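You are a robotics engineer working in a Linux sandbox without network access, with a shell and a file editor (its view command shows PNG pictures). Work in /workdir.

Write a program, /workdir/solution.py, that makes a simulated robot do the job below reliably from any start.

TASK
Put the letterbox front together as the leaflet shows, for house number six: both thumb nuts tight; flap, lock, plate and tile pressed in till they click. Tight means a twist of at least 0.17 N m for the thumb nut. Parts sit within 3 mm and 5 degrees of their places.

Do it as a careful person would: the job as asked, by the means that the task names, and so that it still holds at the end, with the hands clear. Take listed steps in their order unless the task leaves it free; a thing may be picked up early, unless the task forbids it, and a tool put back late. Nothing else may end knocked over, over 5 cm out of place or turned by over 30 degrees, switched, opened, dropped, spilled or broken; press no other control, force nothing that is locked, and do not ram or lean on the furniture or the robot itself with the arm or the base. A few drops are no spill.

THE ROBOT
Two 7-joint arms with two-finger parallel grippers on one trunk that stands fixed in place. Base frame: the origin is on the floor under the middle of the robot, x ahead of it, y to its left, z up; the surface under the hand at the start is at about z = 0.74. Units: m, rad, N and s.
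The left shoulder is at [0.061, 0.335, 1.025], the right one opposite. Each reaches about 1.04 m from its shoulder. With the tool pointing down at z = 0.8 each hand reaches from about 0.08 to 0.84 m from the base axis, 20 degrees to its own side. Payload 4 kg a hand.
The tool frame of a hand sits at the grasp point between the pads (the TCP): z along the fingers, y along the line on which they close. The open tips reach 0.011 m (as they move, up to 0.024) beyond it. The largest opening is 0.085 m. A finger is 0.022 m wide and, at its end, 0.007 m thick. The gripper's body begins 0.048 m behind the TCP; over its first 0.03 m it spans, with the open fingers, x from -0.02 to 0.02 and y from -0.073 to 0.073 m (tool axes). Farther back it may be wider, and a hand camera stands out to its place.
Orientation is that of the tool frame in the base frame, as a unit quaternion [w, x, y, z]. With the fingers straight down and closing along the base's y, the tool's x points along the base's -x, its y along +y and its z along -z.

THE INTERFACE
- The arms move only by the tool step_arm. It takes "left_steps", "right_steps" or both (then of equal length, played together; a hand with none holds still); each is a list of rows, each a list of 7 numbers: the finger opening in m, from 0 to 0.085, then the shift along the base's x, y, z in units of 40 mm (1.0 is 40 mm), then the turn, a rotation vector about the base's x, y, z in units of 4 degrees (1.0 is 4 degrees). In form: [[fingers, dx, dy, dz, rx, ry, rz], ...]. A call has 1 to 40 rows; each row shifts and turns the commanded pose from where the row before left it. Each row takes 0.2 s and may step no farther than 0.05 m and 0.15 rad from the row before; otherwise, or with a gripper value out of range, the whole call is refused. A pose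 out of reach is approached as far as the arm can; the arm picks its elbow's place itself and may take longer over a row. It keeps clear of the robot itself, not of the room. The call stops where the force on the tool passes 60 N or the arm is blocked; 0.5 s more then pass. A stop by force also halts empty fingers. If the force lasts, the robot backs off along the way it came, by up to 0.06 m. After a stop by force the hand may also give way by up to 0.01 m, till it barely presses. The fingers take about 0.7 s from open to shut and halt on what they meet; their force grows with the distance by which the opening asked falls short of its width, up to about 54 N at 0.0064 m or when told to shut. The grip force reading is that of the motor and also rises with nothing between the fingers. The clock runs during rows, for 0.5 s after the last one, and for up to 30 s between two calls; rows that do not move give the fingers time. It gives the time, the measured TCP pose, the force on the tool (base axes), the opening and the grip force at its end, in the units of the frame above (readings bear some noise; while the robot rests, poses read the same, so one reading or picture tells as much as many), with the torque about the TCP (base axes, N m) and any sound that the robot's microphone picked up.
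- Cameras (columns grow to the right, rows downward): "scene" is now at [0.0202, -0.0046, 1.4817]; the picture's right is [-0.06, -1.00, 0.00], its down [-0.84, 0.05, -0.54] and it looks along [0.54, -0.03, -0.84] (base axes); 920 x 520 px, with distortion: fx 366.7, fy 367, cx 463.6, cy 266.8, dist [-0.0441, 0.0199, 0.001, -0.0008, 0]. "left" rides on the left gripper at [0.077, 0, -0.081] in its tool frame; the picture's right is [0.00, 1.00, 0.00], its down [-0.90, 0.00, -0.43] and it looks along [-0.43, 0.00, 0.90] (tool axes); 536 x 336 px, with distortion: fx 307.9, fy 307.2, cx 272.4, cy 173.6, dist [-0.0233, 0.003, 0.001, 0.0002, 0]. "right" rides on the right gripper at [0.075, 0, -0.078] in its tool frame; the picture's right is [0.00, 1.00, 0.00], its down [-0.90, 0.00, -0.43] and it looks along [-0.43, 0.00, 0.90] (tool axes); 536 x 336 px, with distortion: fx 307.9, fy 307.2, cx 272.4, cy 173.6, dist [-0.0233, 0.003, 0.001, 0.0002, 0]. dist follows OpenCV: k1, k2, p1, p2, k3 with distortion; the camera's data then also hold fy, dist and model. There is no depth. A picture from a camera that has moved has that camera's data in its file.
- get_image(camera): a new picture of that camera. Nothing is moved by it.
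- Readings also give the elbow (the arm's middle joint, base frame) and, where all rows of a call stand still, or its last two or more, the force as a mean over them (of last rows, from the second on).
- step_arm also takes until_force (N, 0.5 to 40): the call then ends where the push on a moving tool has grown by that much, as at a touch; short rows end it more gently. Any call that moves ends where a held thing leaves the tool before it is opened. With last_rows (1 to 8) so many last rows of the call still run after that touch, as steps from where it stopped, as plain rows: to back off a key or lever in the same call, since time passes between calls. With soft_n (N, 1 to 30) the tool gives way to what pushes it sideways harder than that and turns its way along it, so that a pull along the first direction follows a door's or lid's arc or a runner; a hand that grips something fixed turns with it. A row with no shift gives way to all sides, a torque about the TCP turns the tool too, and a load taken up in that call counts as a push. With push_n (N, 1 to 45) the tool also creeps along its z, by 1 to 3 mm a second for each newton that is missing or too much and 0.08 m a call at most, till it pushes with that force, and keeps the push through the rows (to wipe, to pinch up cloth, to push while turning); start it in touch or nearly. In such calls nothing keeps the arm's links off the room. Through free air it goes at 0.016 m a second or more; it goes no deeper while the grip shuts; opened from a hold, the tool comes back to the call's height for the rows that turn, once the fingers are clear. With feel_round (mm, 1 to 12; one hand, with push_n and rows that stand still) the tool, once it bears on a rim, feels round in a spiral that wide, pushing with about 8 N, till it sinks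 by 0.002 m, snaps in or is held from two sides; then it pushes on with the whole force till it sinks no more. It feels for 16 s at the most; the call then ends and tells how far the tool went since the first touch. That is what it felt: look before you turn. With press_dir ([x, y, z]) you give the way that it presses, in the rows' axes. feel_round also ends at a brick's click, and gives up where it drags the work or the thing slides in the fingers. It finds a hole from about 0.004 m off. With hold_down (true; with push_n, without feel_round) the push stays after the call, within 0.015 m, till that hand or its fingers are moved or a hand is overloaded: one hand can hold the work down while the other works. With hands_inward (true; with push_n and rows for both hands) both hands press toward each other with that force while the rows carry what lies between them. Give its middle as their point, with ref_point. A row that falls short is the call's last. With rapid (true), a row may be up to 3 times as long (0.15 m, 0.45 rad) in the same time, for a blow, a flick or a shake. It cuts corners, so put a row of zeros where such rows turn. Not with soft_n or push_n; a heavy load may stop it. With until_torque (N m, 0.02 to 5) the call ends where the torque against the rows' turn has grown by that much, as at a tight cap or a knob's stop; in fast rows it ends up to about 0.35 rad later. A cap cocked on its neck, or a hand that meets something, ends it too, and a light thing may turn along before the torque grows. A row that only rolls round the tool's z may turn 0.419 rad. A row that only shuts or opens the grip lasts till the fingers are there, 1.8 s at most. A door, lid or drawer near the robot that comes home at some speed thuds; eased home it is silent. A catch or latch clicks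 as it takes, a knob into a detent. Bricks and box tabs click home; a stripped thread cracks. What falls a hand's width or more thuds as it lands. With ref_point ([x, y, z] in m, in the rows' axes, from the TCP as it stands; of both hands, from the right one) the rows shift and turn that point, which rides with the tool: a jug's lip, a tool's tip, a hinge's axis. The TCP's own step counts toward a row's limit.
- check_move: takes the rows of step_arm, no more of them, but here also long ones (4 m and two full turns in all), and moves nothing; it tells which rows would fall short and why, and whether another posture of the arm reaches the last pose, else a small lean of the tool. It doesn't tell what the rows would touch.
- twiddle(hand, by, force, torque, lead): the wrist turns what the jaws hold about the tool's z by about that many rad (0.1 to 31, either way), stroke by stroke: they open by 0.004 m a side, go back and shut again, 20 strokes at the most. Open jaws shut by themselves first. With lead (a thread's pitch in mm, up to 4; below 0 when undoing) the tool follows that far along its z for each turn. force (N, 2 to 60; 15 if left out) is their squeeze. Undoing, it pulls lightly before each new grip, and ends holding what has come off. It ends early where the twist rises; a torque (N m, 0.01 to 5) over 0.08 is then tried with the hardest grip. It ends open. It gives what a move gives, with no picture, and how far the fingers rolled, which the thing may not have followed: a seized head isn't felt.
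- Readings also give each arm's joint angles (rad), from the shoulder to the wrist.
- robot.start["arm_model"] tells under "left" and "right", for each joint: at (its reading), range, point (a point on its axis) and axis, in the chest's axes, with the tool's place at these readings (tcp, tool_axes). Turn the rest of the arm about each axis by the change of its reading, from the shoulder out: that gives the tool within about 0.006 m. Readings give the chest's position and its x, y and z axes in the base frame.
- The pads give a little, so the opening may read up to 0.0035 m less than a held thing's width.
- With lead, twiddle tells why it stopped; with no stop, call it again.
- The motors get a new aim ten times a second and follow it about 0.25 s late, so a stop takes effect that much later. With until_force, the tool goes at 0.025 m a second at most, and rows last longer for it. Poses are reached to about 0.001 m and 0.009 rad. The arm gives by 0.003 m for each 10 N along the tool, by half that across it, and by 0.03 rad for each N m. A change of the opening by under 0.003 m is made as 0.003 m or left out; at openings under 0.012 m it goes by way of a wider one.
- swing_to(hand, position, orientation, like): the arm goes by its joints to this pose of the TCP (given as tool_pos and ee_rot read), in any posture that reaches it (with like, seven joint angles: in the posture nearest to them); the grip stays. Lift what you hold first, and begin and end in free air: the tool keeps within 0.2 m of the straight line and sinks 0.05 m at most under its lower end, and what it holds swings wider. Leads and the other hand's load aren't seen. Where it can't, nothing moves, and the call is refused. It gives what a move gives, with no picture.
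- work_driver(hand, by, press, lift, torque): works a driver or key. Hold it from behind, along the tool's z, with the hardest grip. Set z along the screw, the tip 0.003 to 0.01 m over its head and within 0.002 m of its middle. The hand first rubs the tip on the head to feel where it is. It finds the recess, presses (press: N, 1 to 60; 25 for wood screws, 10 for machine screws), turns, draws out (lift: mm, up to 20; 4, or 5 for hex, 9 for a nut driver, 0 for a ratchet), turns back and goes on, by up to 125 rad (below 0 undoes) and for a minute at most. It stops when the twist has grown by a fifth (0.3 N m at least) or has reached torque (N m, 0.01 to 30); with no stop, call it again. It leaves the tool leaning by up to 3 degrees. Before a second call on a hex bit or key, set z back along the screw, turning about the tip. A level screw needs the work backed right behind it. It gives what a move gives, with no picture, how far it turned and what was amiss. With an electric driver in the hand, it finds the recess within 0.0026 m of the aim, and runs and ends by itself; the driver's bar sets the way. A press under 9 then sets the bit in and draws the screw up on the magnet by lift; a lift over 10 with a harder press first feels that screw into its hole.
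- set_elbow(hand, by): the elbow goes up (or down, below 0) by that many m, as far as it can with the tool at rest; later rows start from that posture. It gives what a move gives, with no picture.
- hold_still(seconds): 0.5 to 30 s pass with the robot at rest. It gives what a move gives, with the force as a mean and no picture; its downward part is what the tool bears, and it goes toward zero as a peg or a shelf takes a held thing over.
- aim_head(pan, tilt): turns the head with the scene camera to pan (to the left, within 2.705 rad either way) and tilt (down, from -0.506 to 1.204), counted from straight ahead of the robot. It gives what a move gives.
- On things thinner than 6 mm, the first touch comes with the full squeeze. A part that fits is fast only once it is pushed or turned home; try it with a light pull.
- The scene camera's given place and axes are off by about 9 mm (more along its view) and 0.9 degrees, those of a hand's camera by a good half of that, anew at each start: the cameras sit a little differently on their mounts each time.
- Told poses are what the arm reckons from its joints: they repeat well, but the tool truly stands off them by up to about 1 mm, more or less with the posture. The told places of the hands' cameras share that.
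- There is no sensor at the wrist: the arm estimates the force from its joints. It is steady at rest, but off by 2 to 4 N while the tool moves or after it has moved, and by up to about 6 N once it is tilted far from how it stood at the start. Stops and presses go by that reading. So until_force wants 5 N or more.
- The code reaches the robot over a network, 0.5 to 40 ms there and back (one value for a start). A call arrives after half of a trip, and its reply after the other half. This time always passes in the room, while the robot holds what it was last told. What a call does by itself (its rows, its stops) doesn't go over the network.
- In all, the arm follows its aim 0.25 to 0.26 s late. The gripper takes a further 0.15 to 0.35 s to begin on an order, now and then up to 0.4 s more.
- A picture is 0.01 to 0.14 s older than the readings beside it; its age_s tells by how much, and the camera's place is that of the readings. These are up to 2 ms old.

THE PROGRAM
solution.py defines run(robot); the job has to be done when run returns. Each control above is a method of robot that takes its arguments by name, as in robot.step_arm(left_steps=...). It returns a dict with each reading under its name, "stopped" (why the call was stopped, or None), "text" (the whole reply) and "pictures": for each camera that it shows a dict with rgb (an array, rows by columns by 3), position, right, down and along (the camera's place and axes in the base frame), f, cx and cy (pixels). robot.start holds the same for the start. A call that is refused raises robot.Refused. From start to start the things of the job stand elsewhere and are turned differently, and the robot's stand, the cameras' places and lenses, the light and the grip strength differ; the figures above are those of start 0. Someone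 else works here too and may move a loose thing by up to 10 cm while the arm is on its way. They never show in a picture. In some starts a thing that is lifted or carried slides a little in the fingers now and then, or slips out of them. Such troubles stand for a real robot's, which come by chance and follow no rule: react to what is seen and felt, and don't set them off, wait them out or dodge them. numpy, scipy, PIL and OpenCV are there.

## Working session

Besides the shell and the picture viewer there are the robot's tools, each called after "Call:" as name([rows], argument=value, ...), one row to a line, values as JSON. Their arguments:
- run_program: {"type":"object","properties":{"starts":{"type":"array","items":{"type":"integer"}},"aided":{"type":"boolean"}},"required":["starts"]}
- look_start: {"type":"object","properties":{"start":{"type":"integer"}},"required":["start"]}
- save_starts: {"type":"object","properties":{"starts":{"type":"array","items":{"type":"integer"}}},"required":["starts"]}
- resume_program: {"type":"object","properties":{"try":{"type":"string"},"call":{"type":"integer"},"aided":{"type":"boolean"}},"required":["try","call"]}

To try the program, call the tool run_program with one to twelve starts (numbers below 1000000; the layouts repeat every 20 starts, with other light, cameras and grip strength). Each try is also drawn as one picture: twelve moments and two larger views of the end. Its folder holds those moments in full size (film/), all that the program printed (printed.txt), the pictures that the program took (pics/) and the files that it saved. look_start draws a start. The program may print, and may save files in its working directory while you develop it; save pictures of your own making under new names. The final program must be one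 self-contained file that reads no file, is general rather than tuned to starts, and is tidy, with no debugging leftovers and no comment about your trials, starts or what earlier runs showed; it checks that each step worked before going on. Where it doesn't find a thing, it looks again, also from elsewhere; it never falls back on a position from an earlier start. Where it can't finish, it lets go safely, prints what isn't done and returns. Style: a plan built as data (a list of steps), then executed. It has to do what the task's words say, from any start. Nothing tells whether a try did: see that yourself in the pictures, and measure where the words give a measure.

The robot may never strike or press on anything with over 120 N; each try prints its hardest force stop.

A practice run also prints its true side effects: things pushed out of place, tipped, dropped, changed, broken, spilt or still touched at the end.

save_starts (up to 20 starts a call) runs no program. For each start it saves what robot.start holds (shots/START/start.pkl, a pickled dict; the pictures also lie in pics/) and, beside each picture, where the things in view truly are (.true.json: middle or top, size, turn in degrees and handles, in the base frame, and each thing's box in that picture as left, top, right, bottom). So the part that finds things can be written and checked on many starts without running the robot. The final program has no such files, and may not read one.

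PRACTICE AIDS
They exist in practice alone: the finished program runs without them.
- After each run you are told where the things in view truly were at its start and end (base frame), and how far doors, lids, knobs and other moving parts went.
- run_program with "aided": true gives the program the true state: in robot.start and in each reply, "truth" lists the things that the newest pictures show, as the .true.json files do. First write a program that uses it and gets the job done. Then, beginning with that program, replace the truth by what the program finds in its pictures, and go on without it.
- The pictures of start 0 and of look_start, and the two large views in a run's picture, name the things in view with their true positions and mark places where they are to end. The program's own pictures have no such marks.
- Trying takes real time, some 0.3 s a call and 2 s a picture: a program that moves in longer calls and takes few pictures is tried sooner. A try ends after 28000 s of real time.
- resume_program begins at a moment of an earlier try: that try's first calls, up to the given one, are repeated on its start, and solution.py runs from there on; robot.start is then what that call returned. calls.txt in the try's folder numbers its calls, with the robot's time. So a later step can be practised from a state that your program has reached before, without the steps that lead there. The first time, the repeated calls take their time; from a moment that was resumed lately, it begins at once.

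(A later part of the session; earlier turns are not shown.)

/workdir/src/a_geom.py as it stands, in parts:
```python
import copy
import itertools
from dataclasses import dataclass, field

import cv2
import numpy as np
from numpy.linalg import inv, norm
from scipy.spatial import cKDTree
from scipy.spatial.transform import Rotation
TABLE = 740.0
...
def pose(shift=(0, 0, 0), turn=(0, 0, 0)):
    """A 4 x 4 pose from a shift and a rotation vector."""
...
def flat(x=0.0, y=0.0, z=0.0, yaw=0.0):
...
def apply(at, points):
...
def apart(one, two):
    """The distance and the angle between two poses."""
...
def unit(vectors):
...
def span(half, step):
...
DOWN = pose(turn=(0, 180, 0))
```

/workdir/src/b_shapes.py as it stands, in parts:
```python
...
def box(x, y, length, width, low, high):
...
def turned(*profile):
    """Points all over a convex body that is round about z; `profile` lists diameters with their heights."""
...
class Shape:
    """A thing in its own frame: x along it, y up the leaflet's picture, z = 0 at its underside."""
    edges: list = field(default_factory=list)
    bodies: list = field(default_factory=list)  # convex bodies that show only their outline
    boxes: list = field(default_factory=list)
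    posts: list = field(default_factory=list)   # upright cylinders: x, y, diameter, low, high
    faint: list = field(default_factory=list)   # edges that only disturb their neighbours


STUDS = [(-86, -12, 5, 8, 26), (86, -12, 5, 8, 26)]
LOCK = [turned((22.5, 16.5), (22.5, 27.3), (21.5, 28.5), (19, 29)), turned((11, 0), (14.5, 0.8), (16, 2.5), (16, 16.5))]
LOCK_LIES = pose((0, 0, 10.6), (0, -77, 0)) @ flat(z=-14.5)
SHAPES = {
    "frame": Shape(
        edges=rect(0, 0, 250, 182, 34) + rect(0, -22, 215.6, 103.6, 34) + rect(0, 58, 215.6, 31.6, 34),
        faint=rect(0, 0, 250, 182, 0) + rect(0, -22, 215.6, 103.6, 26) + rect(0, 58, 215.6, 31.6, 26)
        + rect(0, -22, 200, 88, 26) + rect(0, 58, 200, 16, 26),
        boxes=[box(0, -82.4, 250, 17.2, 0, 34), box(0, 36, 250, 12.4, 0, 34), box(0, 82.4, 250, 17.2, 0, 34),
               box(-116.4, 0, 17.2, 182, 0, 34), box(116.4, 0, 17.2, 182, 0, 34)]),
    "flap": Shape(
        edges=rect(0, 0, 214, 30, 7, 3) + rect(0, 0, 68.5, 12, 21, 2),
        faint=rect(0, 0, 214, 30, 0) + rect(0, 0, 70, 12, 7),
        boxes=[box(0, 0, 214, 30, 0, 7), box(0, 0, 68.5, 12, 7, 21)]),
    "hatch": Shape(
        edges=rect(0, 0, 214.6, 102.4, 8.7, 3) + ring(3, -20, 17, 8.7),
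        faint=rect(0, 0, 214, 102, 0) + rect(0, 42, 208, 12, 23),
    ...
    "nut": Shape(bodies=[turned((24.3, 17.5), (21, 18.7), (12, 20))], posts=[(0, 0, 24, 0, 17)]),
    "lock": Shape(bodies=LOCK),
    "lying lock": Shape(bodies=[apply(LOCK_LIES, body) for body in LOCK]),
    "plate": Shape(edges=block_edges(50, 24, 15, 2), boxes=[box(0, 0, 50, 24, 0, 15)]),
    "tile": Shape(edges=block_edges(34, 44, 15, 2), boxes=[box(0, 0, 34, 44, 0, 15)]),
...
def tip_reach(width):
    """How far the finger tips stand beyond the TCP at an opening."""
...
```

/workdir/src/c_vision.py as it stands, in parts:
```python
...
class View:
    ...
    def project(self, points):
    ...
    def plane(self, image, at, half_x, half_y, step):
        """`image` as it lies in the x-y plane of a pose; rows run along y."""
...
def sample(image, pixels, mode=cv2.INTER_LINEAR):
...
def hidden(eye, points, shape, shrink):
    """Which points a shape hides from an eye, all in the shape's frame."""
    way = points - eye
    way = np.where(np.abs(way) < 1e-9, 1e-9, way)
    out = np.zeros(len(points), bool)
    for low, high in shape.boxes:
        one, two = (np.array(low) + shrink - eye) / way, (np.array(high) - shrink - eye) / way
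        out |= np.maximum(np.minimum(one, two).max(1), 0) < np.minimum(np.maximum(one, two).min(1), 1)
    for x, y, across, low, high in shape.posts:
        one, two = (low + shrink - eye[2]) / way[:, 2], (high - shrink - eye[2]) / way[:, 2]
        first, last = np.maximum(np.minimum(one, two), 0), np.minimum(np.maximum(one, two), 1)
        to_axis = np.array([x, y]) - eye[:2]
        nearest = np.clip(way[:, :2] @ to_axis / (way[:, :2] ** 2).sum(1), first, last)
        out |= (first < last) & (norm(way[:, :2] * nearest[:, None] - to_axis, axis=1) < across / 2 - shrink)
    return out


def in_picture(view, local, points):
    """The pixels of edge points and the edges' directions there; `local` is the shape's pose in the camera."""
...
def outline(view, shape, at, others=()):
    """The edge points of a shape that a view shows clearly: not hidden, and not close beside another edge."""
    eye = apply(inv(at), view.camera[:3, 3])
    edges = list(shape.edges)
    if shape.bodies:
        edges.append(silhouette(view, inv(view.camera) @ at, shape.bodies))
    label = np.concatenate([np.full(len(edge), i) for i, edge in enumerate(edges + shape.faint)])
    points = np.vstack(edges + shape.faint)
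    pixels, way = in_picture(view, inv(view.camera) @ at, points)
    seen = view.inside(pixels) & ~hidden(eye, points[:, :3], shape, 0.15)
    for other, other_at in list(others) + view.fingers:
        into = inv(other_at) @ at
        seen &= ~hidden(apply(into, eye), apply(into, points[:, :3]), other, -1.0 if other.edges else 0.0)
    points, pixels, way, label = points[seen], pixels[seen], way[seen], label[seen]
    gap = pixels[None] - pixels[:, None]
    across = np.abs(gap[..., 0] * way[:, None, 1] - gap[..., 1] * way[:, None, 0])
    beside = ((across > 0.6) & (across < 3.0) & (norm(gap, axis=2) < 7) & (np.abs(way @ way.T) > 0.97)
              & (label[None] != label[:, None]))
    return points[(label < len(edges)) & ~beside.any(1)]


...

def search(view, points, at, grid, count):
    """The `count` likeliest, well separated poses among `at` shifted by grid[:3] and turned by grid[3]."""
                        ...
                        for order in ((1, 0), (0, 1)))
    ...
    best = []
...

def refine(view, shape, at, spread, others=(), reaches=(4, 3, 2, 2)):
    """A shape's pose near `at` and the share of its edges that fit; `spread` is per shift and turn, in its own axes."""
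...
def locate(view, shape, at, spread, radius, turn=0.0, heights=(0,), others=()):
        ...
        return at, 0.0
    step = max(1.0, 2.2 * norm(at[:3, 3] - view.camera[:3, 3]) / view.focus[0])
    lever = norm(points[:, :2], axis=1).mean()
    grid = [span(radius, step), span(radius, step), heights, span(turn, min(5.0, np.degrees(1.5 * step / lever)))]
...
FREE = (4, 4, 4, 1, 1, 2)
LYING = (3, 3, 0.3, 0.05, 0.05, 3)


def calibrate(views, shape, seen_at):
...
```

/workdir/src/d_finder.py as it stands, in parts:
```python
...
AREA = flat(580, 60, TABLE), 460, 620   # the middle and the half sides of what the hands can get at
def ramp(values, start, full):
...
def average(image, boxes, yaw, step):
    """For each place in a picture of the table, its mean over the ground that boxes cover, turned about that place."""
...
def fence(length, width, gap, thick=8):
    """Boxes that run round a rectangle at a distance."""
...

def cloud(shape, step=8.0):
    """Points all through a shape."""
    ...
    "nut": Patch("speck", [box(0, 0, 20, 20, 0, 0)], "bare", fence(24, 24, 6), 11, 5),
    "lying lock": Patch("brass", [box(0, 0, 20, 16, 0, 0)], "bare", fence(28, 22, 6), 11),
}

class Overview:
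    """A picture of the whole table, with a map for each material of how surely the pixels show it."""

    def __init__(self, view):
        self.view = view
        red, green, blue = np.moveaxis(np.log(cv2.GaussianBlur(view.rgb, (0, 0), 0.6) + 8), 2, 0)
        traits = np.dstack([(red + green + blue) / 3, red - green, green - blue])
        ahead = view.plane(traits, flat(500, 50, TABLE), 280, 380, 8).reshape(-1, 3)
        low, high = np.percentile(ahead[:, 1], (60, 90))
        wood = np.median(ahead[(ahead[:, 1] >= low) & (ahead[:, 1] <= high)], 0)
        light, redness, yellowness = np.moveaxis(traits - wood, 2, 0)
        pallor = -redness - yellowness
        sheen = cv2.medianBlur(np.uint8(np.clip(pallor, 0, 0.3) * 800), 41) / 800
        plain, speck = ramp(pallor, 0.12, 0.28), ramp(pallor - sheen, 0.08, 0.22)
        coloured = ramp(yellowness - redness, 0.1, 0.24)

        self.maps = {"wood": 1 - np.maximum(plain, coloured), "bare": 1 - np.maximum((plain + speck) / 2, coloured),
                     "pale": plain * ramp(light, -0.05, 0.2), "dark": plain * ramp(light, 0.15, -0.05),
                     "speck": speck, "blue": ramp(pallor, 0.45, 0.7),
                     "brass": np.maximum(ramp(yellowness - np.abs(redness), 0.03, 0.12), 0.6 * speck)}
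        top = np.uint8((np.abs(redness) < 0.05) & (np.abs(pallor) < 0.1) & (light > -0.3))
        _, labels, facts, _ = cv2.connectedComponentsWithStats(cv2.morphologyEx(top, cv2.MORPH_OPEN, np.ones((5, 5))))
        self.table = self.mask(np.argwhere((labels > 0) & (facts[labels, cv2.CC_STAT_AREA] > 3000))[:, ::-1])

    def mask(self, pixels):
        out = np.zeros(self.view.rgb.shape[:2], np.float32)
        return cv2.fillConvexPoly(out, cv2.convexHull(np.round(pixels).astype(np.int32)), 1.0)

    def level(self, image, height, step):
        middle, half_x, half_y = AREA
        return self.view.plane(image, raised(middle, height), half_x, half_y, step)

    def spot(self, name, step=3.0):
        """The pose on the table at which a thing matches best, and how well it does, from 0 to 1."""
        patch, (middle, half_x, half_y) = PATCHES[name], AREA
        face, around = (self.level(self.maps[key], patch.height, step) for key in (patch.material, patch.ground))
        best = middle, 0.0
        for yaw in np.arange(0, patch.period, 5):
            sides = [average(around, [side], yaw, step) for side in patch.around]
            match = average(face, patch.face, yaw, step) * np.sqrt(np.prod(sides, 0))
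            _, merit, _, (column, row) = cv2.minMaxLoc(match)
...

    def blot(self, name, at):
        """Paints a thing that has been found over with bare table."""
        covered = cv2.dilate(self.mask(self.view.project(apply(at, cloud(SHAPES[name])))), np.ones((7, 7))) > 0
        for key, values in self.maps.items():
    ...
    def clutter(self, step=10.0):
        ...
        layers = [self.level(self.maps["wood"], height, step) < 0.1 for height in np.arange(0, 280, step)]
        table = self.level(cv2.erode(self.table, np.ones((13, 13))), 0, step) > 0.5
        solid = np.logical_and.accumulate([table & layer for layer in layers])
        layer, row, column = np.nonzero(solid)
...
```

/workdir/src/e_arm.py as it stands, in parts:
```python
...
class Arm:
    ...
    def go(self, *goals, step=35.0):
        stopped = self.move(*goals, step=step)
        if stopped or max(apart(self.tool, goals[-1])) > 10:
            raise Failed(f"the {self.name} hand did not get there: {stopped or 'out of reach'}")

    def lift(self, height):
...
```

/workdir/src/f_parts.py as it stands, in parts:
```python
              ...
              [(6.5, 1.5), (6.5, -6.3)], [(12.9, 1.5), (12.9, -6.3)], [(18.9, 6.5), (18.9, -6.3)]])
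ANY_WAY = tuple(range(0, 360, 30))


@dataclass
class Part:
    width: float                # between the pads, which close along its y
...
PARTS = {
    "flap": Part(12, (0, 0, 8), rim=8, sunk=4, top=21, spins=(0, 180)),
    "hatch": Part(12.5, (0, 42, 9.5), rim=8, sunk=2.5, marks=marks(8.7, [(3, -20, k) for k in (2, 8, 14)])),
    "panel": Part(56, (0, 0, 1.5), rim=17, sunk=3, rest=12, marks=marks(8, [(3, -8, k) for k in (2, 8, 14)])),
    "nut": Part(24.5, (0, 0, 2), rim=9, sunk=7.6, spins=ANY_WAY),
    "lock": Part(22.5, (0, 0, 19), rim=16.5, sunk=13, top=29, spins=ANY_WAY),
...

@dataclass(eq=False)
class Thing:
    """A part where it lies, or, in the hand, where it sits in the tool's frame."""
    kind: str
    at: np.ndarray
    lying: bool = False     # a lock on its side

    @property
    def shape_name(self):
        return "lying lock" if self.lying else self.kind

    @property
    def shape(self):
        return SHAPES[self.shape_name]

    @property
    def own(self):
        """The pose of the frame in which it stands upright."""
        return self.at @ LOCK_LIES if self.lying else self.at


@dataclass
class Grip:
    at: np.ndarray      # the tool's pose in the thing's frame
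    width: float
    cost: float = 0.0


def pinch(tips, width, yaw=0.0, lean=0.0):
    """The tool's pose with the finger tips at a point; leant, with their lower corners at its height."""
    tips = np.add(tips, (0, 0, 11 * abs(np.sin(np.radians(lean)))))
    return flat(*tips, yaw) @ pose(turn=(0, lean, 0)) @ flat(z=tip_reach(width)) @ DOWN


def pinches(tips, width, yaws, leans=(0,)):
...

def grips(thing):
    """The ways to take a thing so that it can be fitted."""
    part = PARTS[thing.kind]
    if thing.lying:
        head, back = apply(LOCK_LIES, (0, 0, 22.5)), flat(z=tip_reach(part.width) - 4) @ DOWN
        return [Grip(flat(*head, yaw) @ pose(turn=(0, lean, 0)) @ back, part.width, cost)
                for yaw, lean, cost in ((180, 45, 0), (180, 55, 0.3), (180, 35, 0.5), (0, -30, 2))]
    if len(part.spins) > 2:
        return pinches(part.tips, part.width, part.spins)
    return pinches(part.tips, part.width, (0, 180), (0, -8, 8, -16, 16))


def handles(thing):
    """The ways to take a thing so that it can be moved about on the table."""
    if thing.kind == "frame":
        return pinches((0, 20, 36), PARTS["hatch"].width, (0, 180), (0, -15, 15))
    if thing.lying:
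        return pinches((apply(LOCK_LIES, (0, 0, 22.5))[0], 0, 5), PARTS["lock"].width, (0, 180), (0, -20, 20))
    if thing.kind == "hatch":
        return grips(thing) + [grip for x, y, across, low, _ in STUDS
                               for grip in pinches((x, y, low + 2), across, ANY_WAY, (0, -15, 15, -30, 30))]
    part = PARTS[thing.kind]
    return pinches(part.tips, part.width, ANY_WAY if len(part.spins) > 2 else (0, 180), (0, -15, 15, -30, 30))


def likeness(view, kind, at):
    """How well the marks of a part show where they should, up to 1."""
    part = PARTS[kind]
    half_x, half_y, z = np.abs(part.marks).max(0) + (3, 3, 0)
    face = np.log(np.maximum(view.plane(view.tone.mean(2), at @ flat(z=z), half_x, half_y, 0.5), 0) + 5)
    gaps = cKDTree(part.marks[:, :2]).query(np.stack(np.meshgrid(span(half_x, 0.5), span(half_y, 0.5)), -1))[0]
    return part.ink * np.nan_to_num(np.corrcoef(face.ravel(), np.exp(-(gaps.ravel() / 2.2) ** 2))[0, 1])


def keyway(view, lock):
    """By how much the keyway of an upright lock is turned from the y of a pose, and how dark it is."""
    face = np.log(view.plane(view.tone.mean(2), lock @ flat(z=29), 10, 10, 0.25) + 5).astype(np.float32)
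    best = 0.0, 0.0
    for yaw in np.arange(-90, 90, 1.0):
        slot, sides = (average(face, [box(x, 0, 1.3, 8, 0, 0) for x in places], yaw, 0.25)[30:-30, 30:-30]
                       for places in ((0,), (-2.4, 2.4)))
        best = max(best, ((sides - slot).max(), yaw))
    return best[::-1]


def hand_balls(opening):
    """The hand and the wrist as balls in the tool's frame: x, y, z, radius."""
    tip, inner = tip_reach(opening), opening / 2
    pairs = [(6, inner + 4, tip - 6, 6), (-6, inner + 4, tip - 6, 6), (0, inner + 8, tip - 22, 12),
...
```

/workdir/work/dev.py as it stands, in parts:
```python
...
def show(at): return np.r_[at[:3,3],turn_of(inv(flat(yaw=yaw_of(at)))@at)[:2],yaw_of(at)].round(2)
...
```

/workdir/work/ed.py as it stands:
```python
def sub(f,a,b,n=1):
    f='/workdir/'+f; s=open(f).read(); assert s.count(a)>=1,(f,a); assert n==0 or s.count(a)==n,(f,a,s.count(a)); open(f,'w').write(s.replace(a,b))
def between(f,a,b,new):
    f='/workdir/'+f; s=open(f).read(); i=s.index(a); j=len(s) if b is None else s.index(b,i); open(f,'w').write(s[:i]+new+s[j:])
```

```bash
cd /workdir; cp -r src work/src_018; cat > work/e1.py <<'E'
exec(open('/workdir/work/ed.py').read())
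sub('src/a_geom.py','''import copy
import itertools
from dataclasses import dataclass, field
''','''import copy
import itertools
from dataclasses import dataclass, field, replace
from functools import cached_property
''')
sub('src/a_geom.py','from scipy.spatial import cKDTree','from scipy.optimize import linprog\nfrom scipy.spatial import cKDTree')

# shapes
sub('src/b_shapes.py','''@dataclass
class Shape:''','''@dataclass(eq=False)
class Shape:''')
sub('src/b_shapes.py','''neighbours

''','''neighbours
    own: np.ndarray = field(default_factory=flat)   # how that frame stands on the ground, if the thing is not upright


def cloud(shape, step=8.0):
    """Points all through a shape."""
    boxes = shape.boxes + [box(x, y, across, across, low, high) for x, y, across, low, high in shape.posts]
    grids = [np.stack(np.meshgrid(*(np.linspace(a, b, int((b - a) / step) + 2) for a, b in zip(low, high))), -1)
             for low, high in boxes]
    return apply(shape.own, np.vstack([grid.reshape(-1, 3) for grid in grids] + [body[::4] for body in shape.bodies]))


def turned_over(shape, turn):
    """A shape as it lies on the ground when it is turned so far from upright."""
    points = cloud(replace(shape, own=pose(turn=turn)))
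    low, high = points.min(0), points.max(0)
    return replace(shape, own=pose(-np.r_[(low + high)[:2] / 2, low[2]], turn))

''')
between('src/b_shapes.py','LOCK = [','SHAPES = {','')
between('src/b_shapes.py','    "lock": Shape','    "plate": Shape','''    "lock": Shape(bodies=[turned((22.5, 16.5), (22.5, 27.3), (21.5, 28.5), (19, 29)),
                          turned((11, 0), (14.5, 0.8), (16, 2.5), (16, 16.5))]),
''')
sub('src/b_shapes.py','''15)]),
}
''','''15)]),
}
LIES = {kind: [shape] for kind, shape in SHAPES.items()}    # the ways in which a thing can lie, the usual one first
LIES["lock"] = [turned_over(SHAPES["lock"], (0, angle, 0)) for angle in (-77, 0, 180)]
LIES["nut"] += [turned_over(Shape(bodies=[turned((24.3, 0), (24.3, 17.5), (21, 18.7), (12, 20))]), (0, 90, 0)),
                turned_over(Shape(bodies=[turned((24.3, 0), (24.3, 0.5))], posts=[(0, 0, 24, 1, 20)]), (0, 180, 0))]
for block in ("plate", "tile"):
    LIES[block] += [turned_over(SHAPES[block], turn) for turn in ((90, 0, 0), (0, 90, 0), (0, 180, 0))]
''')

# vision
sub('src/c_vision.py','''.astype(np.float32)
        return out

    def pixels''','''.astype(np.float32)
        out.__dict__.pop("slopes", None)
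        return out

    @cached_property
    def slopes(self):
        """For each pixel the sums over the colours of the squared slopes: xx, 2 xy, yy."""
        x, y = (cv2.Sobel(cv2.GaussianBlur(self.tone, (0, 0), 0.8), cv2.CV_32F, *order) / 8 for order in ((1, 0), (0, 1)))
        return np.dstack([(x * x).sum(2), 2 * (x * y).sum(2), (y * y).sum(2)])

    def pixels''')
sub('src/c_vision.py',"all in the shape's frame.","all in the shape's own frame.")
sub('src/c_vision.py','''    eye = apply(inv(at), view.camera[:3, 3])
    edges = list''','''    at = at @ shape.own
    eye = apply(inv(at), view.camera[:3, 3])
    edges = list''')
sub('src/c_vision.py','into = inv(other_at) @ at','into = inv(other_at @ other.own) @ at')
sub('src/c_vision.py','''    return points[(label < len(edges)) & ~beside.any(1)]
''','''    points = points[(label < len(edges)) & ~beside.any(1)]
    return np.hstack([apply(shape.own, points[:, :3]), points[:, 3:] @ shape.own[:3, :3].T])
''')
between('src/c_vision.py','def search(','def refine(','''def search(view, points, at, radius, turn, heights):
    """Yields the likeliest poses of edge points, with their merits, for `at` shifted, turned and raised so far."""
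    step = max(1.0, 2.2 * norm(at[:3, 3] - view.camera[:3, 3]) / view.focus[0])
    yaws = span(turn, min(5.0, np.degrees(1.5 * step / norm(points[:, :2], axis=1).mean())))
    starts = [pose(at[:3, 3]) @ flat(z=height, yaw=yaw) @ pose(-at[:3, 3]) @ at for yaw in yaws for height in heights]
    shifts = np.array(list(itertools.product(span(radius, step), span(radius, step), [0.0])))
    points, to_camera = points[::max(1, len(points) // 150)], inv(view.camera)
    merits = np.zeros((len(starts), len(shifts)))
    for start, merit in zip(starts, merits):
        way = in_picture(view, to_camera @ start, points)[1]
        pixels = view.pixels(apply(to_camera @ start, points[:, :3]) + (shifts @ to_camera[:3, :3].T)[:, None])
        weights = np.c_[way[:, 1] ** 2, -way[:, 0] * way[:, 1], way[:, 0] ** 2]
        strength = np.sqrt(np.maximum((sample(view.slopes, pixels) * weights).sum(2), 0))
        merit[:] = (strength / (strength + 6)).mean(1)
    for index in np.argsort(-merits.ravel())[:400]:
        yield pose(shifts[index % len(shifts)]) @ starts[index // len(shifts)], merits.flat[index]


def distinct(trials, points, count):
    """The first `count` poses among trials that put the points in clearly different places."""
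    out = []
    for at, _ in trials:
        if all(norm(apply(at, points) - apply(other, points), axis=1).mean() > 3 for other in out):
            out.append(at)
            if len(out) == count:
                break
    return out


''')
between('src/c_vision.py','    step = max(1.0, 2.2 * norm(at[:3, 3] - view.camera[:3, 3]) / view.focus[0])\n    lever','FREE = ','''    trials = [at] + distinct(search(view, points, at, radius, turn, heights), points[:, :3], 4)
    return max((refine(view, shape, trial, spread, others) for trial in trials),
               key=lambda result: result[1] - 0.03 * apart(result[0], at)[0] / radius)


''')
sub('src/c_vision.py','LYING = (3, 3, 0.3, 0.05, 0.05, 3)\n','LYING = (3, 3, 0.3, 0.05, 0.05, 3)\nASKEW = (3, 3, 3, 5, 5, 3)\n')

# finder
between('src/d_finder.py','def cloud(','@dataclass','')
sub('src/d_finder.py','"lying lock": Patch','"lock": Patch')
between('src/d_finder.py','class Overview','    def mask','''class Overview:
    """A picture of the table from afar, with a map for each material of how surely the pixels show it."""

    def __init__(self, view):
        self.view = view
        red, green, blue = np.moveaxis(np.log(cv2.GaussianBlur(view.rgb, (0, 0), 0.6) + 8), 2, 0)
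        traits = np.dstack([(red + green + blue) / 3, red - green, green - blue])
        ahead = view.plane(traits, flat(500, 50, TABLE), 280, 380, 8).reshape(-1, 3)
        ahead = ahead[ahead[:, 0] > 0]
        low, high = np.percentile(ahead[:, 1], (60, 90))
        wood = np.median(ahead[(ahead[:, 1] >= low) & (ahead[:, 1] <= high)], 0)
        light, redness, yellowness = np.moveaxis(traits - wood, 2, 0)
        pallor = -redness - yellowness
        window = int(82.5 * view.focus[0] / (view.camera[2, 3] - TABLE)) | 1
        sheen = cv2.medianBlur(np.uint8(np.clip(pallor, 0, 0.3) * 800), min(window, 151)) / 800
        plain, speck = ramp(pallor, 0.12, 0.28), ramp(pallor - sheen, 0.08, 0.22)
        coloured = ramp(yellowness - redness, 0.1, 0.24)

        self.maps = {"wood": 1 - np.maximum(plain, coloured), "bare": 1 - np.maximum((plain + speck) / 2, coloured),
                     "pale": plain * ramp(light, -0.05, 0.2), "dark": plain * ramp(light, 0.15, -0.05),
                     "speck": speck, "blue": ramp(pallor, 0.45, 0.7),
                     "brass": np.maximum(ramp(yellowness - np.abs(redness), 0.03, 0.12), 0.6 * speck)}
        self.top = np.uint8((np.abs(redness) < 0.05) & (np.abs(pallor) < 0.1) & (light > -0.3))
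        self.news = None

    def compare(self, earlier):
        """Maps where things show now that an earlier picture from the same place did not show."""
        low, high = cv2.erode(earlier.tone, np.ones((3, 3))), cv2.dilate(earlier.tone, np.ones((3, 3)))
        change = norm(self.view.tone - np.clip(self.view.tone, low, high), axis=2)
        self.news = cv2.morphologyEx(ramp(change, 6, 16) * np.float32(self.maps["wood"] < 0.7), cv2.MORPH_CLOSE, np.ones((5, 5)))

    def newness(self, shape, at):
        """How much of a thing would lie where the picture has changed."""
        return sample(self.news, self.view.project(apply(at, cloud(shape)))[None]).mean()

    def changes(self, shape, step=3.0):
        """The places of the changes that are most like a thing in size."""
        middle, half_x, half_y = AREA
        _, _, facts, middles = cv2.connectedComponentsWithStats(np.uint8(self.level(self.news, 26, step) > 0.5))
        misfits = np.abs(np.log(facts[1:, cv2.CC_STAT_AREA] * step ** 2 / np.ptp(cloud(shape)[:, :2], axis=0).prod()))
        return [middle @ flat(*(middles[1 + i] * step - (half_x, half_y)), 26) for i in np.argsort(misfits)[:3]
                if misfits[i] < 3]

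''')
sub('src/d_finder.py','''    def blot(self, name, at):''','''    def blot(self, shape, at):''')
sub('src/d_finder.py','cloud(SHAPES[name])','cloud(shape)')
sub('src/d_finder.py','''        table = self.level(cv2.erode(self.table, np.ones((13, 13))), 0, step) > 0.5
''','''        _, labels, facts, _ = cv2.connectedComponentsWithStats(cv2.morphologyEx(self.top, cv2.MORPH_OPEN, np.ones((5, 5))))
        table = self.mask(np.argwhere((labels > 0) & (facts[labels, cv2.CC_STAT_AREA] > 3000))[:, ::-1])
        table = self.level(cv2.erode(table, np.ones((13, 13))), 0, step) > 0.5
''')

# arm
sub('src/e_arm.py','''        if stopped or max(apart(self.tool, goals[-1])) > 10:
''','''        if stopped or max(apart(self.tool, goals[-1])) > 10:
            self.aim = None
''')

# parts
sub('src/f_parts.py','rim=8, sunk=4, top=21','rim=8, sunk=5.5, top=21')
sub('src/f_parts.py','rim=17, sunk=3,','rim=17, sunk=4,')
between('src/f_parts.py','@dataclass(eq=False)\nclass Thing','@dataclass\nclass Grip','''@dataclass(eq=False)
class Thing:
    """A part where it lies, or, in the hand, where it sits in the tool's frame."""
    kind: str
    at: np.ndarray
    shape: Shape = None     # the way up that it lies; upright if none is given
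    askew: bool = False     # it lies on or against something else

    def __post_init__(self):
        self.shape = self.shape or SHAPES[self.kind]

    @property
    def own(self):
        return self.at @ self.shape.own

    @property
    def upright(self):
        return self.shape.own[2, 2] > 0.99

    @property
    def round(self):
        """It looks the same from all sides."""
        return bool(self.shape.bodies) and abs(self.shape.own[2, 2]) > 0.99

    @property
    def long(self):
        return np.ptp(cloud(self.shape)[:, 0]) > 100

    def points(self, step=8.0):
        return apply(self.at, cloud(self.shape, step))


''')
between('src/f_parts.py','def grips(','def likeness','''def grips(thing):
    """The ways to take a thing so that it can be fitted."""
    part = PARTS[thing.kind]
    if thing.upright:
        return pinches(part.tips, part.width, *((ANY_WAY,) if thing.round else ((0, 180), (0, -8, 8, -16, 16))))
    if thing.kind == "lock" and not thing.round:
        head, back = apply(thing.shape.own, LOCK_HEAD), flat(z=tip_reach(part.width) - 4) @ DOWN
        return [Grip(flat(*head, yaw) @ pose(turn=(0, lean, 0)) @ back, part.width, cost)
                for yaw, lean, cost in ((180, 45, 0), (180, 55, 0.3), (180, 35, 0.5), (0, -30, 2))]
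    return []


def handles(thing):
    """The ways to take a thing so that it can be moved about on the table."""
    if thing.kind == "frame":
        return pinches((0, 20, 36), PARTS["hatch"].width, (0, 180), (0, -15, 15))
    part, size = PARTS[thing.kind], np.ptp(cloud(thing.shape), axis=0)
    if thing.long:
        return pinches(part.tips, part.width, (0, 180), (0, -15, 15, -30, 30)) + [
            grip for x, y, across, low, _ in thing.shape.posts
            for grip in pinches((x, y, low + 2), across, ANY_WAY, (0, -15, 15, -30, 30))]
    x, _, z = apply(thing.shape.own, LOCK_HEAD) if thing.kind == "lock" else (0, 0, size[2] / 2)
    if thing.shape.bodies:
        widths = dict.fromkeys(ANY_WAY if thing.round else (0, 180), part.width)
    else:
        widths = {0: size[1], 90: size[0], 180: size[1], 270: size[0]}
    return [grip for yaw, width in widths.items() for lean in (0, -15, 15, -30, 30, -45, 45, -60, 60)
            for grip in pinches((x, 0, max(2.0, z - 3 - 11 * abs(np.sin(np.radians(lean))))), width, (yaw,), (lean,))]


def rested(shape, at, ground):
    """The pose in which a thing that is let down at a place comes to rest on the table and the `ground` points."""
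    half = np.abs(cloud(shape)[:, :2]).max(0)
    under = apply(inv(at), ground)
    under = under[(np.abs(under[:, :2]) < half).all(1)]
    if not len(under):
        return at
    under = np.vstack([under, [(i * half[0], j * half[1], 0) for i in (-1, 1) for j in (-1, 1)]])
    x, y, height = linprog([0, 0, 1], -np.c_[under[:, :2], np.ones(len(under))], -under[:, 2], bounds=(None, None)).x
    return at @ pose((0, 0, height), unit(np.array([y, -x, 0])) * np.degrees(np.arctan(np.hypot(x, y))))


''')
sub('src/f_parts.py','ANY_WAY = tuple','LOCK_HEAD = (0, 0, 22.5)\nANY_WAY = tuple')
between('src/f_parts.py','def keyway','def hand_balls','''def keyway(view, lock):
    """By how much the keyway of an upright lock is turned from the y of a pose, and how dark it is."""
    face = np.log(view.plane(view.tone, lock @ flat(z=PARTS["lock"].top), 14, 14, 0.25) + 5).astype(np.float32)
    light, brass = face.mean(2), ramp(face[..., 1] - face[..., 2], 0.1, 0.3)
    depths = np.zeros(180)
    for yaw in range(180):
        left, slot, right = (average(light, [box(x, 0, 1.3, 8, 0, 0)], yaw, 0.25) for x in (-2.4, 0, 2.4))
        depth = (np.minimum(left, right) - slot) * average(brass, fence(4, 10, 0, 2), yaw, 0.25)
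        depths[yaw] = depth[24:-24, 24:-24].max()
    weights = np.maximum(depths - 0.75 * depths.max(), 0)
    return np.degrees(np.angle(weights @ np.exp(2j * np.radians(range(180))))) / 2, depths.max()


''')
E
python3 work/e1.py && echo ok
```

```text
ok
```

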